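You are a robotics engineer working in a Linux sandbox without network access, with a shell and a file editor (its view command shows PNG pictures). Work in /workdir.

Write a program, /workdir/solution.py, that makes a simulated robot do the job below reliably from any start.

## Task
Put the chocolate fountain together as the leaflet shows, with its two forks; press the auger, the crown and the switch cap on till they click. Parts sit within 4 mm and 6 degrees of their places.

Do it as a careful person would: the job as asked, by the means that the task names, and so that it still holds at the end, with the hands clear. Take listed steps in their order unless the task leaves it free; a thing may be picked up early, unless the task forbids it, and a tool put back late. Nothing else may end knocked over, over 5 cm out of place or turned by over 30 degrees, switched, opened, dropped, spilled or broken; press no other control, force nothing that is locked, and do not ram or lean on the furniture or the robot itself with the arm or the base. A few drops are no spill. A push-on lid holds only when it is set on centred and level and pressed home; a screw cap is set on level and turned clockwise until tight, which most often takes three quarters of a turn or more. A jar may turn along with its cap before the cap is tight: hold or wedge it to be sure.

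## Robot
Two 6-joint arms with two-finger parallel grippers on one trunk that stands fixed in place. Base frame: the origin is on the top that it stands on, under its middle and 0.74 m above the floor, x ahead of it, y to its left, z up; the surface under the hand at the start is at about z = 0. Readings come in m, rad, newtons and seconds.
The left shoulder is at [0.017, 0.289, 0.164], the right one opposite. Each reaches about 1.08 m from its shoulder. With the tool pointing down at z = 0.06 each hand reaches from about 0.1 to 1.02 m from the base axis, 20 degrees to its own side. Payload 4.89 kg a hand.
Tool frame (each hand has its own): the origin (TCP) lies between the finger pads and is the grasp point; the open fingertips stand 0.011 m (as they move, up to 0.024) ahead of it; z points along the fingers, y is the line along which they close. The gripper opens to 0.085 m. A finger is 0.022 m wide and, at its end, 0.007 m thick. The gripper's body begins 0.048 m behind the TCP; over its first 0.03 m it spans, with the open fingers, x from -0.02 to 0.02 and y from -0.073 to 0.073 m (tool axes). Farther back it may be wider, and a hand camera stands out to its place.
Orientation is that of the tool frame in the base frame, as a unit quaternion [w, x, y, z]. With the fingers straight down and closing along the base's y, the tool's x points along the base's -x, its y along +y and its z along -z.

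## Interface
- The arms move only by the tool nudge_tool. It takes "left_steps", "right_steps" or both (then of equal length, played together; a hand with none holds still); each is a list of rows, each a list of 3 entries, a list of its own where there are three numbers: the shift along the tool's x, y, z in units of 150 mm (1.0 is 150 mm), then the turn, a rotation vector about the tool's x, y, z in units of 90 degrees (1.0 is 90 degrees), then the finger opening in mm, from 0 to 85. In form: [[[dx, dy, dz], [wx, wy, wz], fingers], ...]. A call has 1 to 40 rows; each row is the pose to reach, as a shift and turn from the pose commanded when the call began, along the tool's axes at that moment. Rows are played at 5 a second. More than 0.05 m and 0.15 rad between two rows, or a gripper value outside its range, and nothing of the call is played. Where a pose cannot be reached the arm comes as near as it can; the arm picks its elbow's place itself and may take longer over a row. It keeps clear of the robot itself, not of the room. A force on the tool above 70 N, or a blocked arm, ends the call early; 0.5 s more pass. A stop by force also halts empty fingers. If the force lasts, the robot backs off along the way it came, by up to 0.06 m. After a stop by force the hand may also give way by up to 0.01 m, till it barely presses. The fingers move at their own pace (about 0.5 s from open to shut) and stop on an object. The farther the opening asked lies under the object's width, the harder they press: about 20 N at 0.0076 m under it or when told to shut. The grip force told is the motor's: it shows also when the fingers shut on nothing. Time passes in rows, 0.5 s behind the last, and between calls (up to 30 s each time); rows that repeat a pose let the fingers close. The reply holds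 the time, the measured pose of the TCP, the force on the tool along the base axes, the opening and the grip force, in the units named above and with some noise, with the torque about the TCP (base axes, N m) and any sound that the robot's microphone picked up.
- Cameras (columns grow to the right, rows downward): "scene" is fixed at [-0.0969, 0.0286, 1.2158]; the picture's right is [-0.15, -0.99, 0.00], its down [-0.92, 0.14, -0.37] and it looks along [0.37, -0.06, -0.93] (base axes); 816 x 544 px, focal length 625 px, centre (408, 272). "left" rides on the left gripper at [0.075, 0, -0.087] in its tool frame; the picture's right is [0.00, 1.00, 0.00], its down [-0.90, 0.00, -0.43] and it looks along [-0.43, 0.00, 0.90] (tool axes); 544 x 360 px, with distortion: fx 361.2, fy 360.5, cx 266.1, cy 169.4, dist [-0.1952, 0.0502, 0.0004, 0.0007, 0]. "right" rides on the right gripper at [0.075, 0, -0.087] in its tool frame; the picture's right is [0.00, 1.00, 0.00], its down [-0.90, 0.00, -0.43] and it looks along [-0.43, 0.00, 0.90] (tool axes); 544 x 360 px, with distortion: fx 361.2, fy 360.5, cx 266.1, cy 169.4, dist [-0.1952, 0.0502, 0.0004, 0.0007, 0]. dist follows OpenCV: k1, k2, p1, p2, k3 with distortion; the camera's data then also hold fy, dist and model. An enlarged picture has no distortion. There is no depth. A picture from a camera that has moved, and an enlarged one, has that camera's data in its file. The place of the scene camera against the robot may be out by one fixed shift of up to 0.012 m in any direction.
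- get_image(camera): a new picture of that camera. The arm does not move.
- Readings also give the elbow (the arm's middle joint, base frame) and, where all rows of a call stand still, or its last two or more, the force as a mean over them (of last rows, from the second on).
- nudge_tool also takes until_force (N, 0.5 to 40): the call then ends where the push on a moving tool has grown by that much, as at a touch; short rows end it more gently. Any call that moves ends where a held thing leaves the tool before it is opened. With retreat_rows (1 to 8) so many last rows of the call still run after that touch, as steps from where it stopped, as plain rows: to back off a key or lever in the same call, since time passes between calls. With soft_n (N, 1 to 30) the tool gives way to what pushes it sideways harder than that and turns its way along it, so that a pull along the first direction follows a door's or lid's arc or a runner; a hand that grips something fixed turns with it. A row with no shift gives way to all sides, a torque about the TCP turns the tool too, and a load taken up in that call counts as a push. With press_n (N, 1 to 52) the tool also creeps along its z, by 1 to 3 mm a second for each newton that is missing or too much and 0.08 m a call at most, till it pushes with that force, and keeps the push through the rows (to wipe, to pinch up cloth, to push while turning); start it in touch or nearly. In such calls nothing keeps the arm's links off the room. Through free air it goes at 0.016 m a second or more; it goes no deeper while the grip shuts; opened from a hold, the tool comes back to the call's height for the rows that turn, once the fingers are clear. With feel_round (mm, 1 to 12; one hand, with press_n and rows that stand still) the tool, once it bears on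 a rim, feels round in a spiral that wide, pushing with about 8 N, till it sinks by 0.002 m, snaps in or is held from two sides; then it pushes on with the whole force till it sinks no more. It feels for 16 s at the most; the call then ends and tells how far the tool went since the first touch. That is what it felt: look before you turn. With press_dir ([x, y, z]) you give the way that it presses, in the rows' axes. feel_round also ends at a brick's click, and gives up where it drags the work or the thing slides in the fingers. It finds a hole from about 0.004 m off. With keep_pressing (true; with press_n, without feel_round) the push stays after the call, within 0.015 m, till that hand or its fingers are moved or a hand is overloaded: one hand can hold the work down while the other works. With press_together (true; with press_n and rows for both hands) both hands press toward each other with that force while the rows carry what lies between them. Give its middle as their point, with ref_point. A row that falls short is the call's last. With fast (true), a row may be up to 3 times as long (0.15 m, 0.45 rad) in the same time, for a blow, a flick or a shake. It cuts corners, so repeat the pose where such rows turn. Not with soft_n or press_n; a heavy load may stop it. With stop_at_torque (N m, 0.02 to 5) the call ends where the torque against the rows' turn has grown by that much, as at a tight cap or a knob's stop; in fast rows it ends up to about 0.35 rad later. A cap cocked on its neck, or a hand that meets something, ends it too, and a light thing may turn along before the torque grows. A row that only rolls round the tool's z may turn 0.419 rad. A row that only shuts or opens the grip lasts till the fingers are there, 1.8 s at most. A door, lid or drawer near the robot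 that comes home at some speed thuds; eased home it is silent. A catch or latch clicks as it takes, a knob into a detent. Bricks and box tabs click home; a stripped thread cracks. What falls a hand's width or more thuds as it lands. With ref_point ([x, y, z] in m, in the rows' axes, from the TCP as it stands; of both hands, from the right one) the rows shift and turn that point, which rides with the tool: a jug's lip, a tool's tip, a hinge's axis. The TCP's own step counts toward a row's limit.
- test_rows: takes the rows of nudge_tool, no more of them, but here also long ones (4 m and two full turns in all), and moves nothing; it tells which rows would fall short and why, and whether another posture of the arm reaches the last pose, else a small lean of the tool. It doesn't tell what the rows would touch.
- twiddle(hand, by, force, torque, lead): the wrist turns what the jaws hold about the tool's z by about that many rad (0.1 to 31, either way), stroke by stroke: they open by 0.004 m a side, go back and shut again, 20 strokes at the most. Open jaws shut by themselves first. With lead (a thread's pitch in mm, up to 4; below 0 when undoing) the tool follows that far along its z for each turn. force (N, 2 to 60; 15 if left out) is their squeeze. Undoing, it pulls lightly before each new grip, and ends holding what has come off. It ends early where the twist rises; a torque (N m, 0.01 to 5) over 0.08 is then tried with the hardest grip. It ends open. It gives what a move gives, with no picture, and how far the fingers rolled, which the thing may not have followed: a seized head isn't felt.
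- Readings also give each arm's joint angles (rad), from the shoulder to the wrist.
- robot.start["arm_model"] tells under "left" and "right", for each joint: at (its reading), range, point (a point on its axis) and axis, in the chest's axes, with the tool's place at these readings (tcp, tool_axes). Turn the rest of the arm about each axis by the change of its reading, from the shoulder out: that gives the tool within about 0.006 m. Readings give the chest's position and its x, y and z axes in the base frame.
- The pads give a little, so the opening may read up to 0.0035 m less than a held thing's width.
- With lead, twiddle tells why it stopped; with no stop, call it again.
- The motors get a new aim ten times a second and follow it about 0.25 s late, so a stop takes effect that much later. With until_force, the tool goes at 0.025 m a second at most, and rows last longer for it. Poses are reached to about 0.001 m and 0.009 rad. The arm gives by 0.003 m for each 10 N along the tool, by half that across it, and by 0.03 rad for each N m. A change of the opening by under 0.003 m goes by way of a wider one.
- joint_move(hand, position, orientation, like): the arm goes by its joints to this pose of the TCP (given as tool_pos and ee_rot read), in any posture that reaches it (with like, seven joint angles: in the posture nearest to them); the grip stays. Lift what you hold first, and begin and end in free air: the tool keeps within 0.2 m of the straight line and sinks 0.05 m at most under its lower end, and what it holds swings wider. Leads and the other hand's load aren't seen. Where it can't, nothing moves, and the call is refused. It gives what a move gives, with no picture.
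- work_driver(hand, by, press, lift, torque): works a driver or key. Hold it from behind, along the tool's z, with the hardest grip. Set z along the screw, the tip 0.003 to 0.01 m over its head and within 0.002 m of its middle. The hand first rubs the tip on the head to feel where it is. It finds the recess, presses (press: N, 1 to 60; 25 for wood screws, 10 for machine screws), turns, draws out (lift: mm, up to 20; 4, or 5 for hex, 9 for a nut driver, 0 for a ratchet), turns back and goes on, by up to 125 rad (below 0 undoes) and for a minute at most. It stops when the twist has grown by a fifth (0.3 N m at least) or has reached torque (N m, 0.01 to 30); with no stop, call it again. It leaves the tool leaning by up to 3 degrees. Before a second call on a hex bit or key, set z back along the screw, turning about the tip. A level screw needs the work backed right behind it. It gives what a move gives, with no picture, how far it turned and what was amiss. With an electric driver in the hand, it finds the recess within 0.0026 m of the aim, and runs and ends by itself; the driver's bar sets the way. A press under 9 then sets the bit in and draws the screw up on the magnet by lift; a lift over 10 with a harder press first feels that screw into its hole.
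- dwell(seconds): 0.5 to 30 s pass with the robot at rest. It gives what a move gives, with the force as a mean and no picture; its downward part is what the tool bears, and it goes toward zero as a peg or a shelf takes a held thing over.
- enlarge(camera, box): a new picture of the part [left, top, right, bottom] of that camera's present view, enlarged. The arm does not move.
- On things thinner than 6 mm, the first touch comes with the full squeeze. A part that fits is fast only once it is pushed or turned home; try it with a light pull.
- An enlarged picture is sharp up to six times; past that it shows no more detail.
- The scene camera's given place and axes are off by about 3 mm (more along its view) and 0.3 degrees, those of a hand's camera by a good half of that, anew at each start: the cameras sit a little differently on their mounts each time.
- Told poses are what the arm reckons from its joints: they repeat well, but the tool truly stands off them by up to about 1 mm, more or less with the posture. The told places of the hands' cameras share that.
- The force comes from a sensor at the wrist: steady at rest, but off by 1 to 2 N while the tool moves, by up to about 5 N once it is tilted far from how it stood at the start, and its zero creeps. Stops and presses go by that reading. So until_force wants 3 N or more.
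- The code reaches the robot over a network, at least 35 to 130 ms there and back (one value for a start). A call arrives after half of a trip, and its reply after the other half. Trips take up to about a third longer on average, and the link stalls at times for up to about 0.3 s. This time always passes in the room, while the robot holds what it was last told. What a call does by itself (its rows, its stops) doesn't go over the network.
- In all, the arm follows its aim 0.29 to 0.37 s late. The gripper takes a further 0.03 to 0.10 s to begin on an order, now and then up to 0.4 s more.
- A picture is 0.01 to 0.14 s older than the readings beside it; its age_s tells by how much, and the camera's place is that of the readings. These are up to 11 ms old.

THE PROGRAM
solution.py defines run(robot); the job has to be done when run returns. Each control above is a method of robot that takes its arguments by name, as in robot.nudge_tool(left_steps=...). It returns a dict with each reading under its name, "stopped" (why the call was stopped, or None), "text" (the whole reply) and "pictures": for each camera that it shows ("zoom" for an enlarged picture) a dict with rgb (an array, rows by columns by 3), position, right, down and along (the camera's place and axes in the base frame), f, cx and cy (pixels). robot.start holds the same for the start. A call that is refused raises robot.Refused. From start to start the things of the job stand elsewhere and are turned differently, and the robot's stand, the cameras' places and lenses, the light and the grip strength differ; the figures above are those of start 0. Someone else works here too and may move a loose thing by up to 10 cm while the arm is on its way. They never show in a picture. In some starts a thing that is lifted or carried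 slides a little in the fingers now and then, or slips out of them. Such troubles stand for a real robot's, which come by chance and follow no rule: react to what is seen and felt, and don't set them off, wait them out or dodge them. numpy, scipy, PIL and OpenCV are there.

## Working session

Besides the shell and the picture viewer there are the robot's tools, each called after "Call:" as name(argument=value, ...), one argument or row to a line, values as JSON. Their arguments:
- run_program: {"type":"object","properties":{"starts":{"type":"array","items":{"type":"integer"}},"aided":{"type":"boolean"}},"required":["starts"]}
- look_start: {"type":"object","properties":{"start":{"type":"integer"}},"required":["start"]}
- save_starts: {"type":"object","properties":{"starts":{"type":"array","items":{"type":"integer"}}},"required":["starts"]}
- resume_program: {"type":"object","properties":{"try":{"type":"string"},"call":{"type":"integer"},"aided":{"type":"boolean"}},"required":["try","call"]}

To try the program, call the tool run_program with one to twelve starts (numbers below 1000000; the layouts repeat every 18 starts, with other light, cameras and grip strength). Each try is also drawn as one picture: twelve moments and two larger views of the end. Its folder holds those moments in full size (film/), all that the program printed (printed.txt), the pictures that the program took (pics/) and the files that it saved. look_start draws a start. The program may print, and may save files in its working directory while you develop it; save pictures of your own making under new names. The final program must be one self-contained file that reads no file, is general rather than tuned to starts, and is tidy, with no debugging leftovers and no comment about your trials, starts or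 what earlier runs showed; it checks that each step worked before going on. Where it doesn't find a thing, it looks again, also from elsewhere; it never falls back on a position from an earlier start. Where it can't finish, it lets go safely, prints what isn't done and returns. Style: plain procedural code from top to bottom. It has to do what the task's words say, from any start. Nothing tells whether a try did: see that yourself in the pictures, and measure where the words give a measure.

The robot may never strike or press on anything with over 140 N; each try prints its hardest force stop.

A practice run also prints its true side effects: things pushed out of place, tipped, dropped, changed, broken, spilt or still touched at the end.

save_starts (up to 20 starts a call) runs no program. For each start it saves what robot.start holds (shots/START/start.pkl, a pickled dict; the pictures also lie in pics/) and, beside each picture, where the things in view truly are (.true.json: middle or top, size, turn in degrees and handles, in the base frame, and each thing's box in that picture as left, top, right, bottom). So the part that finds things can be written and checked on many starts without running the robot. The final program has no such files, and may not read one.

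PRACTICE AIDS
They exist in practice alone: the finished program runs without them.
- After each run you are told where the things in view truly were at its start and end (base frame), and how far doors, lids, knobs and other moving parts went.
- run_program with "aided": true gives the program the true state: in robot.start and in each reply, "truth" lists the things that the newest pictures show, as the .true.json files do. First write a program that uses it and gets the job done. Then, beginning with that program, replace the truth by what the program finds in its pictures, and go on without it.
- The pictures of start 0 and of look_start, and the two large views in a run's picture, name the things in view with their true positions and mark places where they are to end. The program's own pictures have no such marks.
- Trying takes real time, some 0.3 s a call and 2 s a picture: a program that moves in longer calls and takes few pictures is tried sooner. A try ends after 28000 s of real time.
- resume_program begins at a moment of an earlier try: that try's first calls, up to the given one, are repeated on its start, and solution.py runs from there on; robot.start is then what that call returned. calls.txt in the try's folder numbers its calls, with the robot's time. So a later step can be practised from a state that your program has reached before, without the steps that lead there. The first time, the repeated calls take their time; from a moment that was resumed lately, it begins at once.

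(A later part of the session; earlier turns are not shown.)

View /workdir/runs/002_start2/pics/000_scene.png

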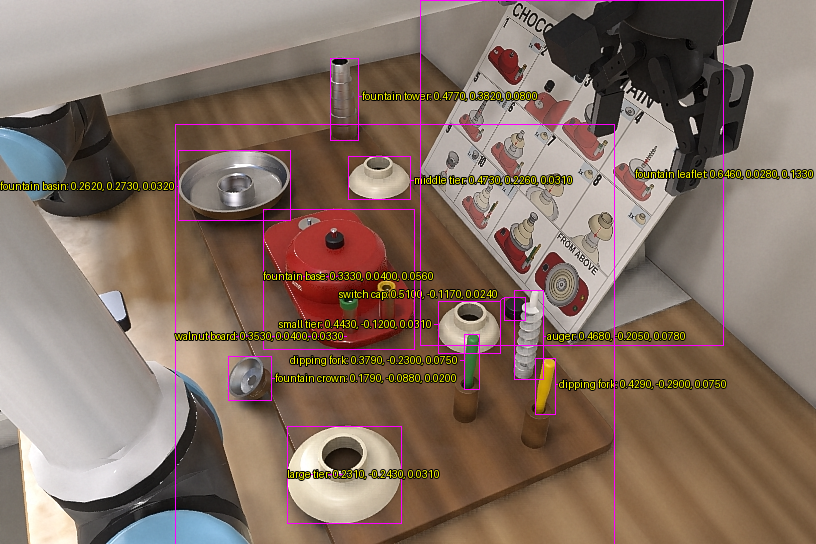

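```bash
cd /workdir; mkdir -p dev; cat > dev/lib0.py <<'E'
import numpy as np, cv2, pickle
from scipy.spatial.transform import Rotation as Rot

S = {}
def upd(r):
    S['r'] = r
    return r
def pose(h):
    r = S['r']; q = r[h+'_ee_rot']
    return np.array(r[h+'_tool_pos']), Rot.from_quat([q[1],q[2],q[3],q[0]]).as_matrix()
DOWN = np.diag([-1.,1.,-1.])
def Rz(a): return Rot.from_euler('z',a,degrees=True).as_matrix()
def Ry(a): return Rot.from_euler('y',a,degrees=True).as_matrix()
def Rx(a): return Rot.from_euler('x',a,degrees=True).as_matrix()
def rows_for(h, wps, grip, step=0.04, astep=0.13):
    p0,R0 = pose(h); p,R = p0,R0; rows=[]
    for (q,Q) in wps:
        q=np.array(q,float)
        rv = Rot.from_matrix(Q@R.T).as_rotvec()
        n = max(1,int(np.ceil(max(np.linalg.norm(q-p)/step, np.linalg.norm(rv)/astep))))
        for i in range(1,n+1):
            pi = p+(q-p)*i/n; Ri = Rot.from_rotvec(rv*i/n).as_matrix()@R
            rows.append([list(R0.T@(pi-p0)/0.15), list(Rot.from_matrix(R0.T@Ri).as_rotvec()/(np.pi/2)), grip])
        p,R=q,Q
    return [[[float(a) for a in r[0]],[float(a) for a in r[1]],float(r[2])] for r in rows]
def go(robot,h,p,R,grip=85,step=0.04,**kw):
    for _ in range(4):
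        rows = rows_for(h,[(p,R)],grip,step)
        r = upd(robot.nudge_tool(**{h+'_steps':rows[:40]},**kw))
        if r['stopped']: print('stopped',r['stopped'])
        if len(rows)<=40: break
    return r
def cam_pose(target, dist, R):
    "TCP position such that the hand camera looks at target from dist"
    along = R@np.array([-0.43,0,0.903])
    return np.array(target)-along*dist-R@np.array([0.075,0,-0.087])
E
cat > dev/e1.py <<'E'
def run(robot):
    upd(robot.start)
    r=go(robot,'right',[0.45,-0.45,0.35],DOWN)
    print(r['text']); print(r.keys(), r['pictures'].keys())
    R=Ry(-25)@DOWN
    r=go(robot,'left',cam_pose([0.62,0.03,0.135],0.40,R),R)
    print(r['text'])
    r=robot.get_image(camera='left'); print(r['text'], r.keys())
    for box in [[40,0,280,160],[260,0,500,160],[40,110,280,270],[260,110,500,270]]:
        r=robot.enlarge(camera='left',box=box)
    print(r['text'],{k:(v if k!='rgb' else v.shape) for k,v in r['pictures']['zoom'].items()})
    R=Ry(-20)@DOWN
    for y in (0.13,-0.07):
      for x,z in ((0.66,0.19),(0.58,0.07)):
        r=go(robot,'left',cam_pose([x,y,z],0.27,R),R)
        robot.get_image(camera='left')
        robot.enlarge(camera='left',box=[100,30,440,255])
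    r=go(robot,'left',[0.45,0.35,0.35],DOWN)
    robot.get_image(camera='scene')
    robot.enlarge(camera='scene',box=[250,190,430,360])
    robot.enlarge(camera='scene',box=[420,260,600,460])
    robot.enlarge(camera='scene',box=[160,50,420,230])
    print(robot.test_rows(left_steps=[[[0,0,1.0],[0,0,0],85],[[-6,0,1.0],[0,0,0],85]]))
E
cat dev/lib0.py dev/e1.py > solution.py
```

```text
(no output)
```

Call:
run_program(
  starts=[2],
  aided=true,
)

```text
start 2: the program ran to its end; ended at 15 s after 25 calls; force stops 0; side effects: none; picture: runs/003_start2/film.png
truly, at the start (base frame, m): fountain basin middle [0.262, 0.273, 0.032], turned 175.0 degrees; fountain tower middle [0.477, 0.382, 0.08], turned -124.0 degrees; large tier middle [0.231, -0.243, 0.031], turned 171.0 degrees; middle tier middle [0.473, 0.226, 0.031], turned 172.0 degrees; small tier middle [0.443, -0.12, 0.031], turned -90.0 degrees; dipping fork middle [0.379, -0.23, 0.075], turned -90.0 degrees; dipping fork middle [0.429, -0.29, 0.075], turned -90.0 degrees; auger middle [0.468, -0.205, 0.078], turned -90.0 degrees; fountain crown middle [0.179, -0.088, 0.02], turned -108.0 degrees; switch cap middle [0.51, -0.117, 0.024], turned 107.0 degrees; fountain leaflet middle [0.646, 0.028, 0.133], turned -90.0 degrees; fountain base middle [0.333, 0.04, 0.056], turned -90.0 degrees; walnut board middle [0.353, 0.04, 0.033], turned -90.0 degrees
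truly, at the end (base frame, m): fountain basin middle [0.262, 0.273, 0.032], turned 175.0 degrees; fountain tower middle [0.477, 0.382, 0.08], turned -124.0 degrees; large tier middle [0.231, -0.243, 0.031], turned 171.0 degrees; middle tier middle [0.473, 0.226, 0.031], turned 172.0 degrees; small tier middle [0.443, -0.12, 0.031], turned -90.0 degrees; dipping fork middle [0.379, -0.23, 0.075], turned -90.0 degrees; dipping fork middle [0.429, -0.29, 0.075], turned -90.0 degrees; auger middle [0.468, -0.205, 0.078], turned -90.0 degrees; switch cap middle [0.51, -0.117, 0.024], turned 107.0 degrees
, -0.45, 0.3501]
right_ee_rot: [0.001, 0.001, 1.0, 0.0]
right_force: [0.0, 0.0, 0.8]
right_ft_torque: [0.04, 0.0, 0.01]
right_opening: 0.0851
right_grasp_force: 0.2
right_joint angles: [-0.428, -0.298, 0.0, 1.813, 1.517, 1.569, -0.428]
right_elbow: [-0.051, -0.3618, 0.5701]
left joints allow a turn about the tool's z of: [3.665, -2.269]
chest position: [0.0, 0.0002, 0.1639]
chest axes: [[1.0, 0.0001, 0.0], [-0.0001, 1.0, 0.0], [0.0, 0.0, 1.0]]
taken dict_keys(['stopped', 'text', 'taken', 'truth', 'pictures'])
2.02 times; it has an f, cx and cy of its own {'position': array([0.3107, 0.0298, 0.3899]), 'right': array([ 1.0e-04,  1.0e+00, -2.5e-03]), 'down': array([0.6363, 0.0019, 0.7714]), 'along': array([ 0.7714, -0.0018, -0.6363]), 'f': 730.4, 'cx': 15.7, 'cy': 132.2, 'age_s': 0.026, 'rgb': (358, 544, 3)}
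{'stopped': None, 'text': 'left hand would fall short: row 2 (row 2: joint 3 at its end (1 is at the shoulder); short by 0.415 m and 0.0 rad; no clear posture reaches the last pose from here)', 'left hand would fall short': 'row 2 (row 2: joint 3 at its end (1 is at the shoulder); short by 0.415 m and 0.0 rad; no clear posture reaches the last pose from here)', 'truth': [{'name': 'fountain basin', 'centre': [0.262, 0.273, 0.032], 'size': [0.163, 0.163, 0.034], 'yaw': 175.0, 'tilt': 0, 'foot_top_z': [0.015, 0.049]}, {'name': 'fountain tower', 'centre': [0.477, 0.382, 0.08], 'size': [0.045, 0.045, 0.13], 'yaw': -124.0, 'tilt': 0, 'foot_top_z': [0.015, 0.145]}, {'name': 'large tier', 'centre': [0.231, -0.243, 0.031], 'size': [0.117, 0.115, 0.032], 'yaw': 171.0, 'tilt': 0, 'foot_top_z': [0.015, 0.047]}, {'name': 'middle tier', 'centre': [0.473, 0.226, 0.031], 'size': [0.097, 0.095, 0.032], 'yaw': 172.0, 'tilt': 0, 'foot_top_z': [0.015, 0.047]}, {'name': 'small tier', 'centre': [0.443, -0.12, 0.031], 'size': [0.077, 0.075, 0.032], 'yaw': -90.0, 'tilt': 0, 'foot_top_z': [0.015, 0.047]}, {'name': 'dipping fork', 'centre': [0.379, -0.23, 0.075], 'size': [0.012, 0.012, 0.12], 'yaw': -90.0, 'tilt': 1, 'foot_top_z': [0.015, 0.135]}, {'name': 'dipping fork', 'centre': [0.429, -0.29, 0.075], 'size': [0.012, 0.012, 0.12], 'yaw': -90.0, 'tilt': 1, 'foot_top_z': [0.015, 0.135]}, {'name': 'auger', 'centre': [0.468, -0.205, 0.078], 'size': [0.023, 0.022, 0.125], 'yaw': -90.0, 'tilt': 0, 'foot_top_z': [0.015, 0.14]}, {'name': 'switch cap', 'centre': [0.51, -0.117, 0.024], 'size': [0.026, 0.026, 0.017], 'yaw': 107.0, 'tilt': 0, 'foot_top_z': [0.015, 0.032]}], 'pictures': {}}
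```

```bash
cd /workdir; ls -R runs/003_start2; cat runs/003_start2/calls.txt; cat runs/003_start2/printed.txt | head -70
```

```text
runs/003_start2:
calls.txt
film
film.png
pics
printed.txt
solution.py

runs/003_start2/film:
00_0s.png
01_0s.png
02_5s.png
03_5s.png
04_5s.png
05_11s.png
06_11s.png
07_14s.png
08_14s.png
09_14s.png
10_15s.png
11_15s.png

runs/003_start2/pics:
000_left.json
000_left.png
000_right.json
000_right.png
000_scene.json
000_scene.png
003_left.json
003_left.png
004_zoom.json
004_zoom.png
005_zoom.json
005_zoom.png
006_zoom.json
006_zoom.png
007_zoom.json
007_zoom.png
010_left.json
010_left.png
011_zoom.json
011_zoom.png
013_left.json
013_left.png
014_zoom.json
014_zoom.png
016_left.json
016_left.png
017_zoom.json
017_zoom.png
020_left.json
020_left.png
021_zoom.json
021_zoom.png
023_scene.json
023_scene.png
024_zoom.json
024_zoom.png
025_zoom.json
025_zoom.png
026_zoom.json
026_zoom.png
1 1.7 s nudge_tool
2 3.2 s nudge_tool
3 3.2 s get_image
4 3.3 s enlarge
5 3.4 s enlarge
6 3.5 s enlarge
7 3.5 s enlarge
8 5.3 s nudge_tool
9 5.3 s get_image
10 5.4 s enlarge
11 6.9 s nudge_tool
12 7.0 s get_image
13 7.1 s enlarge
14 9.2 s nudge_tool
15 9.3 s get_image
16 9.3 s enlarge
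17 10.9 s nudge_tool
18 10.9 s get_image
19 11.0 s enlarge
20 14.1 s nudge_tool
21 14.2 s get_image
22 14.3 s enlarge
23 14.4 s enlarge
24 14.5 s enlarge
25 14.6 s test_rows
time_s: 1.7
left_tool_pos: [0.5555, 0.0784, 0.3576]
left_ee_rot: [-0.001, 0.0, 1.0, 0.0]
left_force: [-0.2, 0.6, 0.5]
left_ft_torque: [-0.07, -0.02, -0.01]
left_opening: 0.0851
left_grasp_force: 0.0
left_joint angles: [0.379, 0.227, 0.0, 1.29, 1.515, 1.571, 0.379]
left_elbow: [0.146, 0.3783, 0.578]
right_tool_pos: [0.45, -0.4497, 0.3504]
right_ee_rot: [0.002, 0.001, 1.0, 0.002]
right_force: [0.5, 0.6, 0.6]
right_ft_torque: [-0.07, 0.07, 0.0]
right_opening: 0.0851
right_grasp_force: 0.0
right_joint angles: [-0.429, -0.298, 0.0, 1.813, 1.517, 1.566, -0.428]
right_elbow: [-0.051, -0.3618, 0.5701]
right joints allow a turn about the tool's z of: [3.491, -2.618]
chest position: [0.0, 0.0002, 0.1639]
chest axes: [[1.0, -0.0001, 0.0], [0.0001, 1.0, 0.0], [0.0, 0.0, 1.0]]
dict_keys(['stopped', 'text', 'time_s', 'left_tool_pos', 'left_ee_rot', 'left_force', 'left_ft_torque', 'left_opening', 'left_grasp_force', 'left_joint angles', 'left_elbow', 'right_tool_pos', 'right_ee_rot', 'right_force', 'right_ft_torque', 'right_opening', 'right_grasp_force', 'right_joint angles', 'right_elbow', "right joints allow a turn about the tool's z of", 'chest position', 'chest axes', 'truth', 'pictures']) dict_keys([])
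time_s: 3.2
left_tool_pos: [0.4158, 0.03, 0.3424]
left_ee_rot: [0.217, -0.001, 0.976, 0.0]
left_force: [0.3, 0.2, 0.5]
left_ft_torque: [-0.02, 0.11, 0.02]
left_opening: 0.0851
left_grasp_force: 0.1
left_joint angles: [0.702, -0.086, 0.0, 1.81, 2.068, 1.848, 0.656]
left_elbow: [0.0281, 0.4379, 0.5868]
right_tool_pos: [0.4498, -0.45, 0.3501]
right_ee_rot: [0.001, 0.001, 1.0, 0.0]
right_force: [0.0, 0.0, 0.8]
right_ft_torque: [0.04, 0.0, 0.01]
right_opening: 0.0851
right_grasp_force: 0.2
right_joint angles: [-0.428, -0.298, 0.0, 1.813, 1.517, 1.569, -0.428]
right_elbow: [-0.051, -0.3618, 0.5701]
left joints allow a turn about the tool's z of: [3.665, -2.269]
chest position: [0.0, 0.0002, 0.1639]
chest axes: [[1.0, 0.0001, 0.0], [-0.0001, 1.0, 0.0], [0.0, 0.0, 1.0]]
taken dict_keys(['stopped', 'text', 'taken', 'truth', 'pictures'])
2.02 times; it has an f, cx and cy of its own {'position': array([0.3107, 0.0298, 0.3899]), 'right': array([ 1.0e-04,  1.0e+00, -2.5e-03]), 'down': array([0.6363, 0.0019, 0.7714]), 'along': array([ 0.7714, -0.0018, -0.6363]), 'f': 730.4, 'cx': 15.7, 'cy': 132.2, 'age_s': 0.026, 'rgb': (358, 544, 3)}
{'stopped': None, 'text': 'left hand would fall short: row 2 (row 2: joint 3 at its end (1 is at the shoulder); short by 0.415 m and 0.0 rad; no clear posture reaches the last pose from here)', 'left hand would fall short': 'row 2 (row 2: joint 3 at its end (1 is at the shoulder); short by 0.415 m and 0.0 rad; no clear posture reaches the last pose from here)', 'truth': [{'name': 'fountain basin', 'centre': [0.262, 0.273, 0.032], 'size': [0.163, 0.163, 0.034], 'yaw': 175.0, 'tilt': 0, 'foot_top_z': [0.015, 0.049]}, {'name': 'fountain tower', 'centre': [0.477, 0.382, 0.08], 'size': [0.045, 0.045, 0.13], 'yaw': -124.0, 'tilt': 0, 'foot_top_z': [0.015, 0.145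]}, {'name': 'large tier', 'centre': [0.231, -0.243, 0.031], 'size': [0.117, 0.115, 0.032], 'yaw': 171.0, 'tilt': 0, 'foot_top_z': [0.015, 0.047]}, {'name': 'middle tier', 'centre': [0.473, 0.226, 0.031], 'size': [0.097, 0.095, 0.032], 'yaw': 172.0, 'tilt': 0, 'foot_top_z': [0.015, 0.047]}, {'name': 'small tier', 'centre': [0.443, -0.12, 0.031], 'size': [0.077, 0.075, 0.032], 'yaw': -90.0, 'tilt': 0, 'foot_top_z': [0.015, 0.047]}, {'name': 'dipping fork', 'centre': [0.379, -0.23, 0.075], 'size': [0.012, 0.012, 0.12], 'yaw': -90.0, 'tilt': 1, 'foot_top_z': [0.015, 0.135]}, {'name': 'dipping fork', 'centre': [0.429, -0.29, 0.075], 'size': [0.012, 0.012, 0.12], 'yaw': -90.0, 'tilt': 1, 'foot_top_z': [0.015, 0.135]}, {'name': 'auger', 'centre': [0.468, -0.205, 0.078], 'size': [0.023, 0.022, 0.125], 'yaw': -90.0, 'tilt': 0, 'foot_top_z': [0.015, 0.14]}, {'name': 'switch cap', 'centre': [0.51, -0.117, 0.024], 'size': [0.026, 0.026, 0.017], 'yaw': 107.0, 'tilt': 0, 'foot_top_z': [0.015, 0.032]}], 'pictures': {}}
```

```bash
cd /workdir; cat > dev/mont.py <<'E'
import cv2,sys,numpy as np
def mont(out,files,cols=2,rot=False,scale=1.0,label=True):
    ims=[]
    for f in files:
        im=cv2.imread(f) if isinstance(f,str) else f
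        if rot: im=im[::-1,::-1].copy()
        if scale!=1: im=cv2.resize(im,None,fx=scale,fy=scale,interpolation=cv2.INTER_CUBIC if scale>1 else cv2.INTER_AREA)
        if label and isinstance(f,str): cv2.putText(im,f.split('/')[-1],(3,14),0,0.5,(0,255,0),1)
        ims.append(im)
    H=max(i.shape[0] for i in ims);W=max(i.shape[1] for i in ims)
    rows=(len(ims)+cols-1)//cols
    M=np.zeros((rows*H,cols*W,3),np.uint8)
    for k,im in enumerate(ims): M[k//cols*H:k//cols*H+im.shape[0],k%cols*W:k%cols*W+im.shape[1]]=im
    cv2.imwrite(out,M)
if __name__=='__main__':
    mont(sys.argv[1],sys.argv[5:],int(sys.argv[2]),sys.argv[3]=='1',float(sys.argv[4]))
E
P=runs/003_start2/pics; python3 dev/mont.py tmp/a.png 2 1 1.5 $P/007_zoom.png $P/006_zoom.png $P/005_zoom.png $P/004_zoom.png;  python3 dev/mont.py tmp/b.png 2 1 1.5 $P/011_zoom.png $P/017_zoom.png $P/014_zoom.png $P/021_zoom.png; python3 dev/mont.py tmp/c.png 2 0 1 $P/023_scene.png $P/024_zoom.png $P/025_zoom.png $P/026_zoom.png
```

```text
(no output)
```

View /workdir/tmp/b.png

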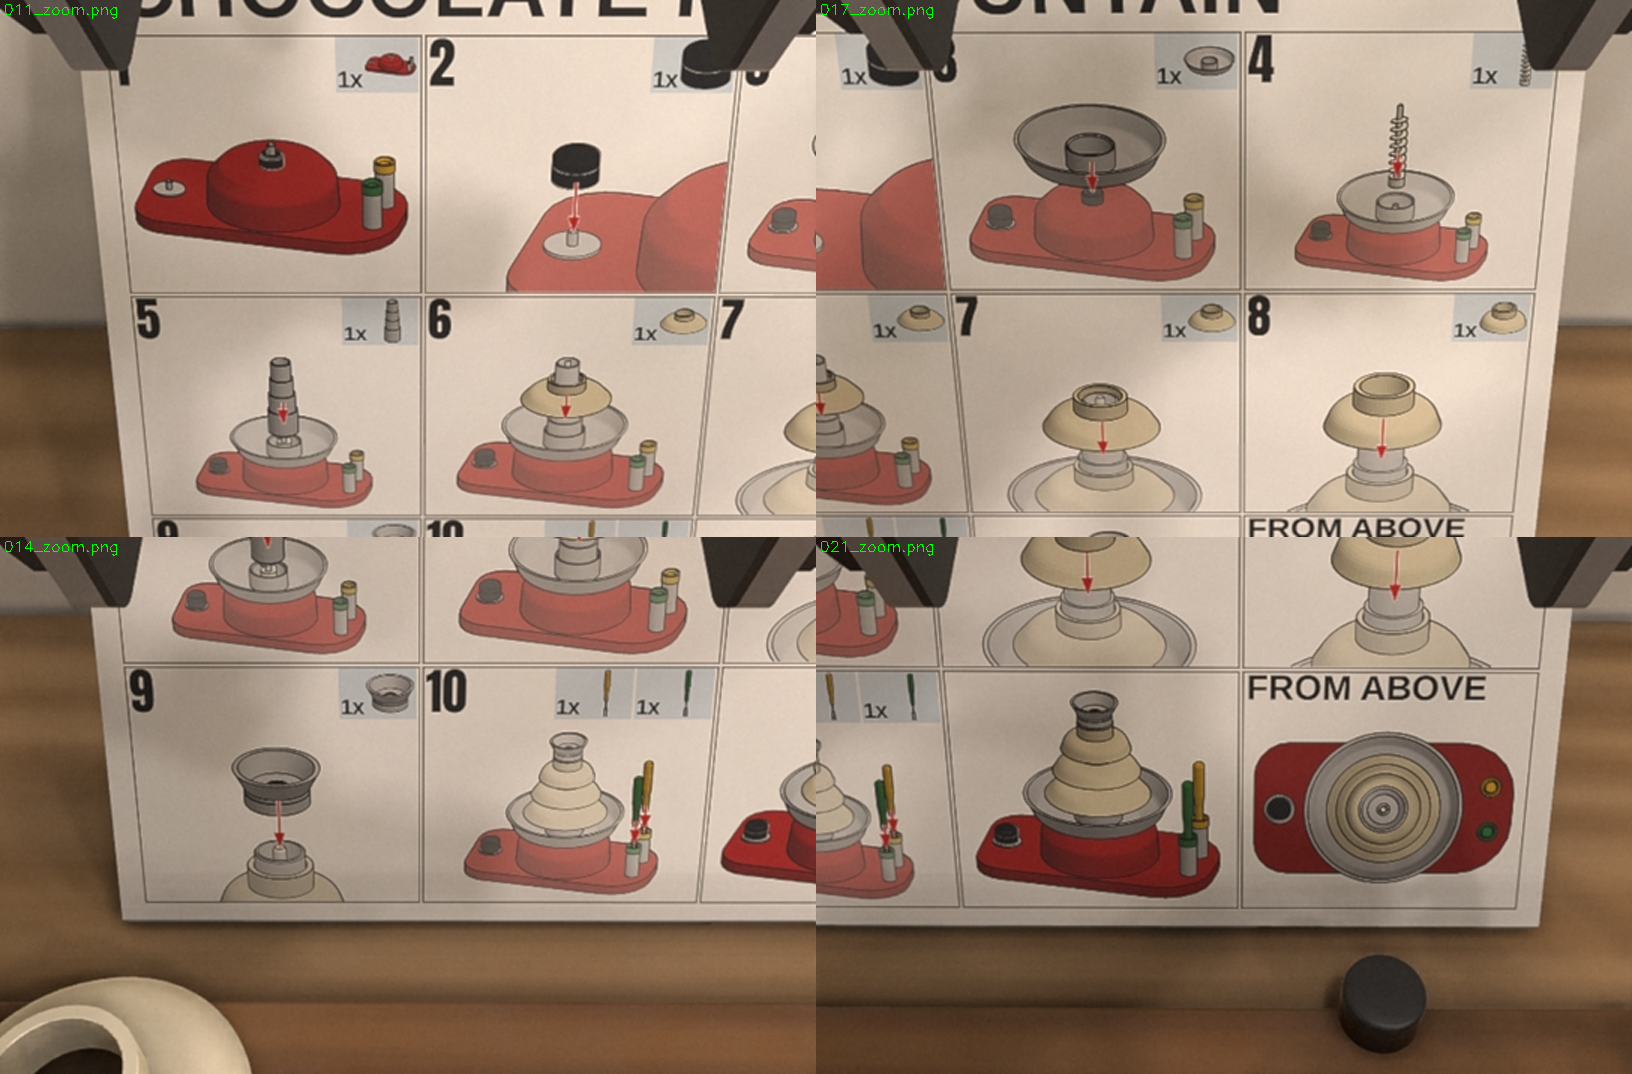

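View /workdir/tmp/c.png

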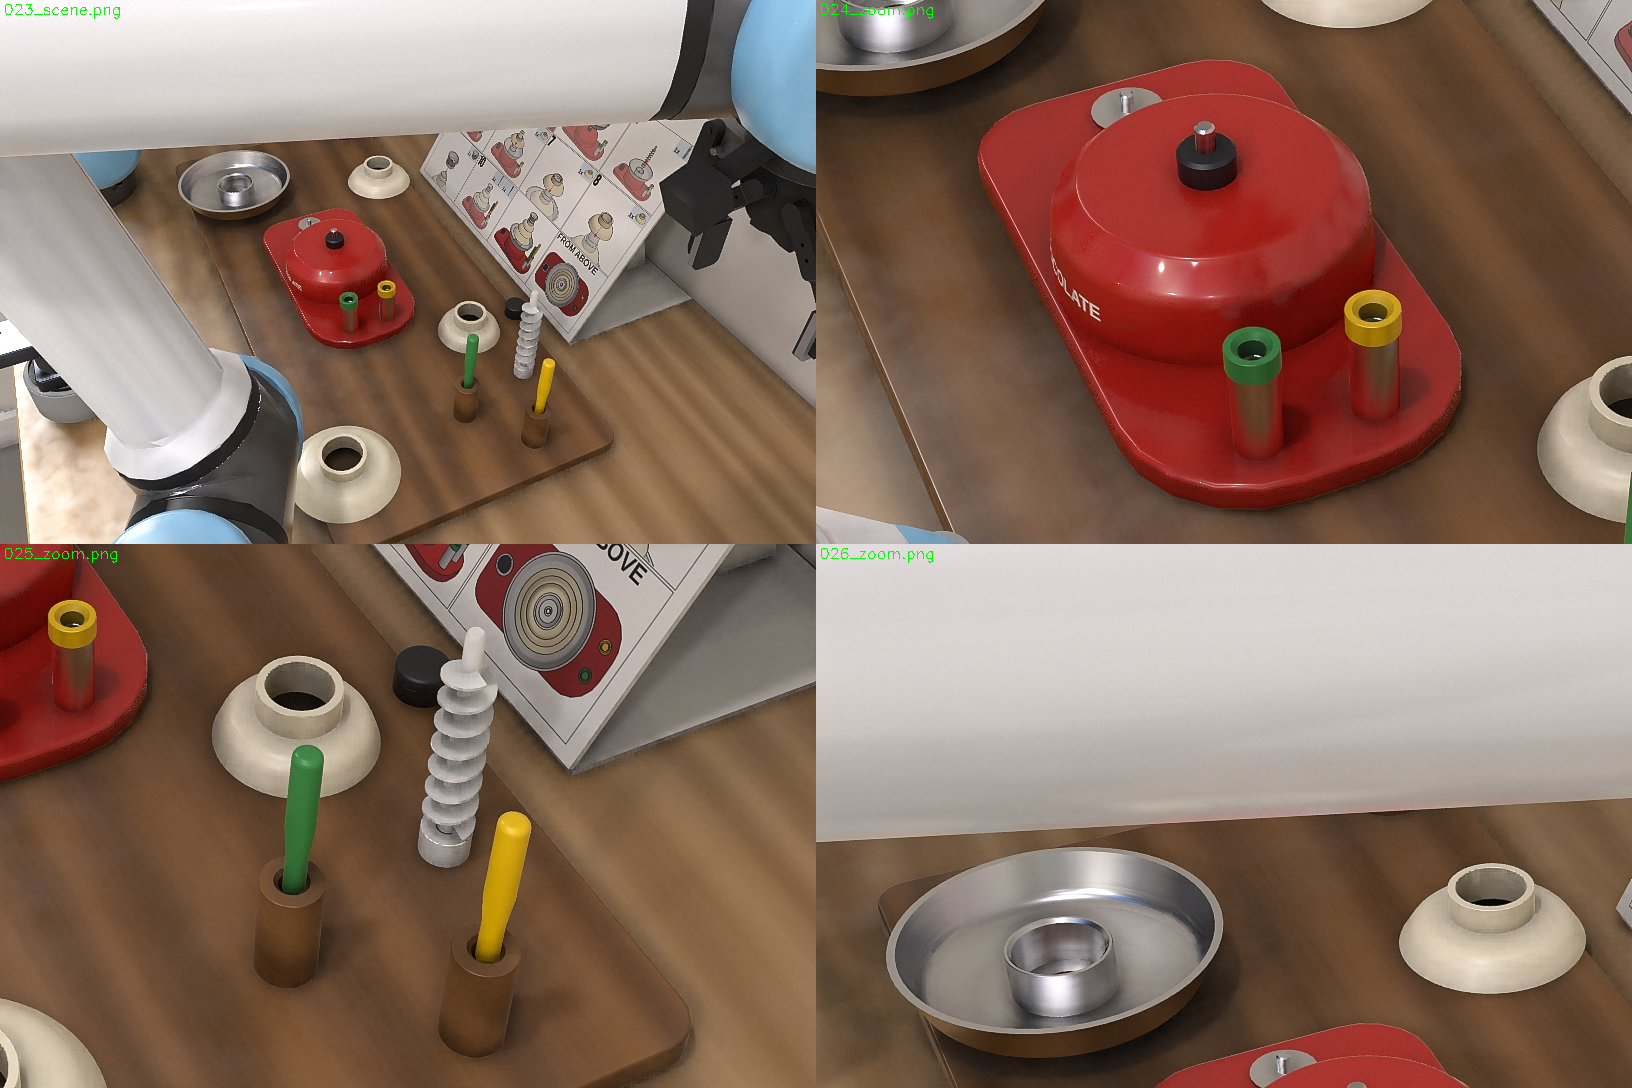

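```bash
cd /workdir; cat >> dev/lib0.py <<'E'
def project(c,P,dist=True):
    P=np.asarray(P,float)-c['position']
    z=P@np.array(c['along']); x=P@np.array(c['right'])/z; y=P@np.array(c['down'])/z
    if dist and 'dist' in c:
        k1,k2,p1,p2,k3=c['dist']; r2=x*x+y*y; g=1+k1*r2+k2*r2*r2+k3*r2**3
        x,y=x*g+2*p1*x*y+p2*(r2+2*x*x), y*g+p1*(r2+2*y*y)+2*p2*x*y
    return np.stack([c['f']*x+c['cx'],c.get('fy',c['f'])*y+c['cy']],-1)
def zoomc(robot,h,size,dist):
    w=361*size/dist/2; w=max(w,30)
    return robot.enlarge(camera=h,box=[int(266-1.5*w),int(169-w),int(266+1.5*w),int(169+w)])
E
cat > dev/e2.py <<'E'
def run(robot):
    upd(robot.start)
    T={'basin':([0.239,0.285,0.032],0.13),'tower':([0.458,0.287,0.08],0.15),'middle':([0.47,0.174,0.031],0.075),'base':([0.333,0.04,0.05],0.2),'hub':([0.333,0.04,0.08],0.06),'pin':([0.333,0.14,0.035],0.06),
       'sleeve':([0.333,-0.065,0.055],0.08),'crown':([0.491,0.015,0.027],0.06),'cap':([0.369,-0.129,0.024],0.06),'small':([0.557,-0.249,0.016],0.06),'large':([0.263,-0.255,0.031],0.09),'auger':([0.468,-0.205,0.078],0.14),'green':([0.379,-0.23,0.075],0.14)}
    go(robot,'left',[0.40,0.55,0.35],DOWN)
    def look(h,n,az,tilt,d):
        p,s=T[n]; R=Rz(az)@Ry(-tilt)@DOWN
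        r=go(robot,h,cam_pose(p,d,R),R)
        zoomc(robot,h,s,d); print(n,az,tilt,r['stopped'])
    for n,az in (('crown',35),('middle',55),('tower',55),('sleeve',40),('hub',50),('base',50),('basin',80)):
        look('right',n,az,42,0.38)
    for n in ('basin','tower','middle','crown','hub','base','sleeve'):
        look('right',n,50,-15,0.3)
    go(robot,'right',[0.40,-0.6,0.35],DOWN)
    for n,az in (('pin',-60),('cap',-90),('auger',-50),('green',-50),('small',-70),('large',-70)):
        look('left',n,az,42,0.38)
    for n in ('large','green','auger','small','cap','pin'):
        look('left',n,-60,-15,0.3)
    # gripper views
    R=Rz(90)@Ry(-64.5)@DOWN
    go(robot,'left',[0.40,0.2,0.3],DOWN)
    go(robot,'right',cam_pose([0.40,0.2,0.37],0.42,R),R)
    for az,g in ((0,85),(90,85),(90,30),(-90,0)):
        go(robot,'left',[0.40,0.2,0.3],Rz(az)@DOWN,g)
        robot.enlarge(camera='right',box=[266-150,169-100,266+150,169+100])
        robot.get_image(camera='left')
E
cat dev/lib0.py dev/e2.py > solution.py
```

```text
(no output)
```

Call:
run_program(
  starts=[1],
)

```text
start 1: the program ran to its end; ended at 55 s after 68 calls; force stops 0; side effects: none; picture: runs/004_start1/film.png
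truly, at the start (base frame, m): fountain basin middle [0.239, 0.285, 0.032], turned 175.0 degrees; fountain tower middle [0.458, 0.287, 0.08], turned -80.0 degrees; large tier middle [0.263, -0.255, 0.031], turned 33.0 degrees; middle tier middle [0.47, 0.174, 0.031], turned 90.0 degrees; small tier middle [0.557, -0.249, 0.016], turned 43.0 degrees; dipping fork middle [0.379, -0.23, 0.075], turned -90.0 degrees; dipping fork middle [0.429, -0.29, 0.075], turned -90.0 degrees; auger middle [0.468, -0.205, 0.078], turned -90.0 degrees; fountain crown middle [0.491, 0.015, 0.027], turned -14.0 degrees; switch cap middle [0.369, -0.129, 0.024], turned -141.0 degrees; fountain leaflet middle [0.641, 0.035, 0.133], turned -88.0 degrees; fountain base middle [0.333, 0.04, 0.056], turned -90.0 degrees; walnut board middle [0.353, 0.04, 0.033], turned -90.0 degrees
truly, at the end (base frame, m): fountain basin middle [0.239, 0.285, 0.032], turned 175.0 degrees; fountain tower middle [0.458, 0.287, 0.08], turned -80.0 degrees; large tier middle [0.263, -0.255, 0.031], turned 33.0 degrees; middle tier middle [0.47, 0.174, 0.031], turned 90.0 degrees; small tier middle [0.557, -0.249, 0.016], turned 43.0 degrees; dipping fork middle [0.379, -0.23, 0.075], turned -90.0 degrees; dipping fork middle [0.429, -0.29, 0.075], turned -90.0 degrees; auger middle [0.468, -0.205, 0.078], turned -90.0 degrees; fountain crown middle [0.491, 0.015, 0.027], turned -14.0 degrees; switch cap middle [0.369, -0.129, 0.024], turned -141.0 degrees; fountain base middle [0.333, 0.04, 0.056], turned -90.0 degrees; walnut board middle [0.353, 0.04, 0.033], turned -90.0 degrees; fountain leaflet middle [0.641, 0.035, 0.133], turned -88.0 degrees
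crown 35 42 None
middle 55 42 None
tower 55 42 None
sleeve 40 42 None
hub 50 42 None
base 50 42 None
basin 80 42 None
basin 50 -15 None
tower 50 -15 None
middle 50 -15 None
crown 50 -15 None
hub 50 -15 None
base 50 -15 None
sleeve 50 -15 None
pin -60 42 None
cap -90 42 None
auger -50 42 None
green -50 42 None
small -70 42 None
large -70 42 None
large -60 -15 None
green -60 -15 None
auger -60 -15 None
small -60 -15 None
cap -60 -15 None
pin -60 -15 None
```

```bash
cd /workdir; P=runs/004_start1/pics; ls $P | grep png | tr '\n' ' '; Z=($(ls $P/*zoom.png)); python3 dev/mont.py tmp/a.png 3 1 1 ${Z[@]:0:7} ${Z[@]:14:6};  python3 dev/mont.py tmp/b.png 3 1 1 ${Z[@]:7:7} ${Z[@]:20:6}; python3 dev/mont.py tmp/c.png 3 1 1 ${Z[@]:26:4} $(ls $P/*left.png | tail -2)
```

```text
000_left.png 000_right.png 000_scene.png 004_zoom.png 006_zoom.png 008_zoom.png 011_zoom.png 013_zoom.png 015_zoom.png 017_zoom.png 020_zoom.png 022_zoom.png 024_zoom.png 027_zoom.png 029_zoom.png 031_zoom.png 033_zoom.png 037_zoom.png 039_zoom.png 041_zoom.png 043_zoom.png 046_zoom.png 048_zoom.png 050_zoom.png 052_zoom.png 054_zoom.png 056_zoom.png 059_zoom.png 061_zoom.png 066_zoom.png 067_left.png 069_zoom.png 070_left.png 072_zoom.png 073_left.png 076_zoom.png 077_left.png 
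```

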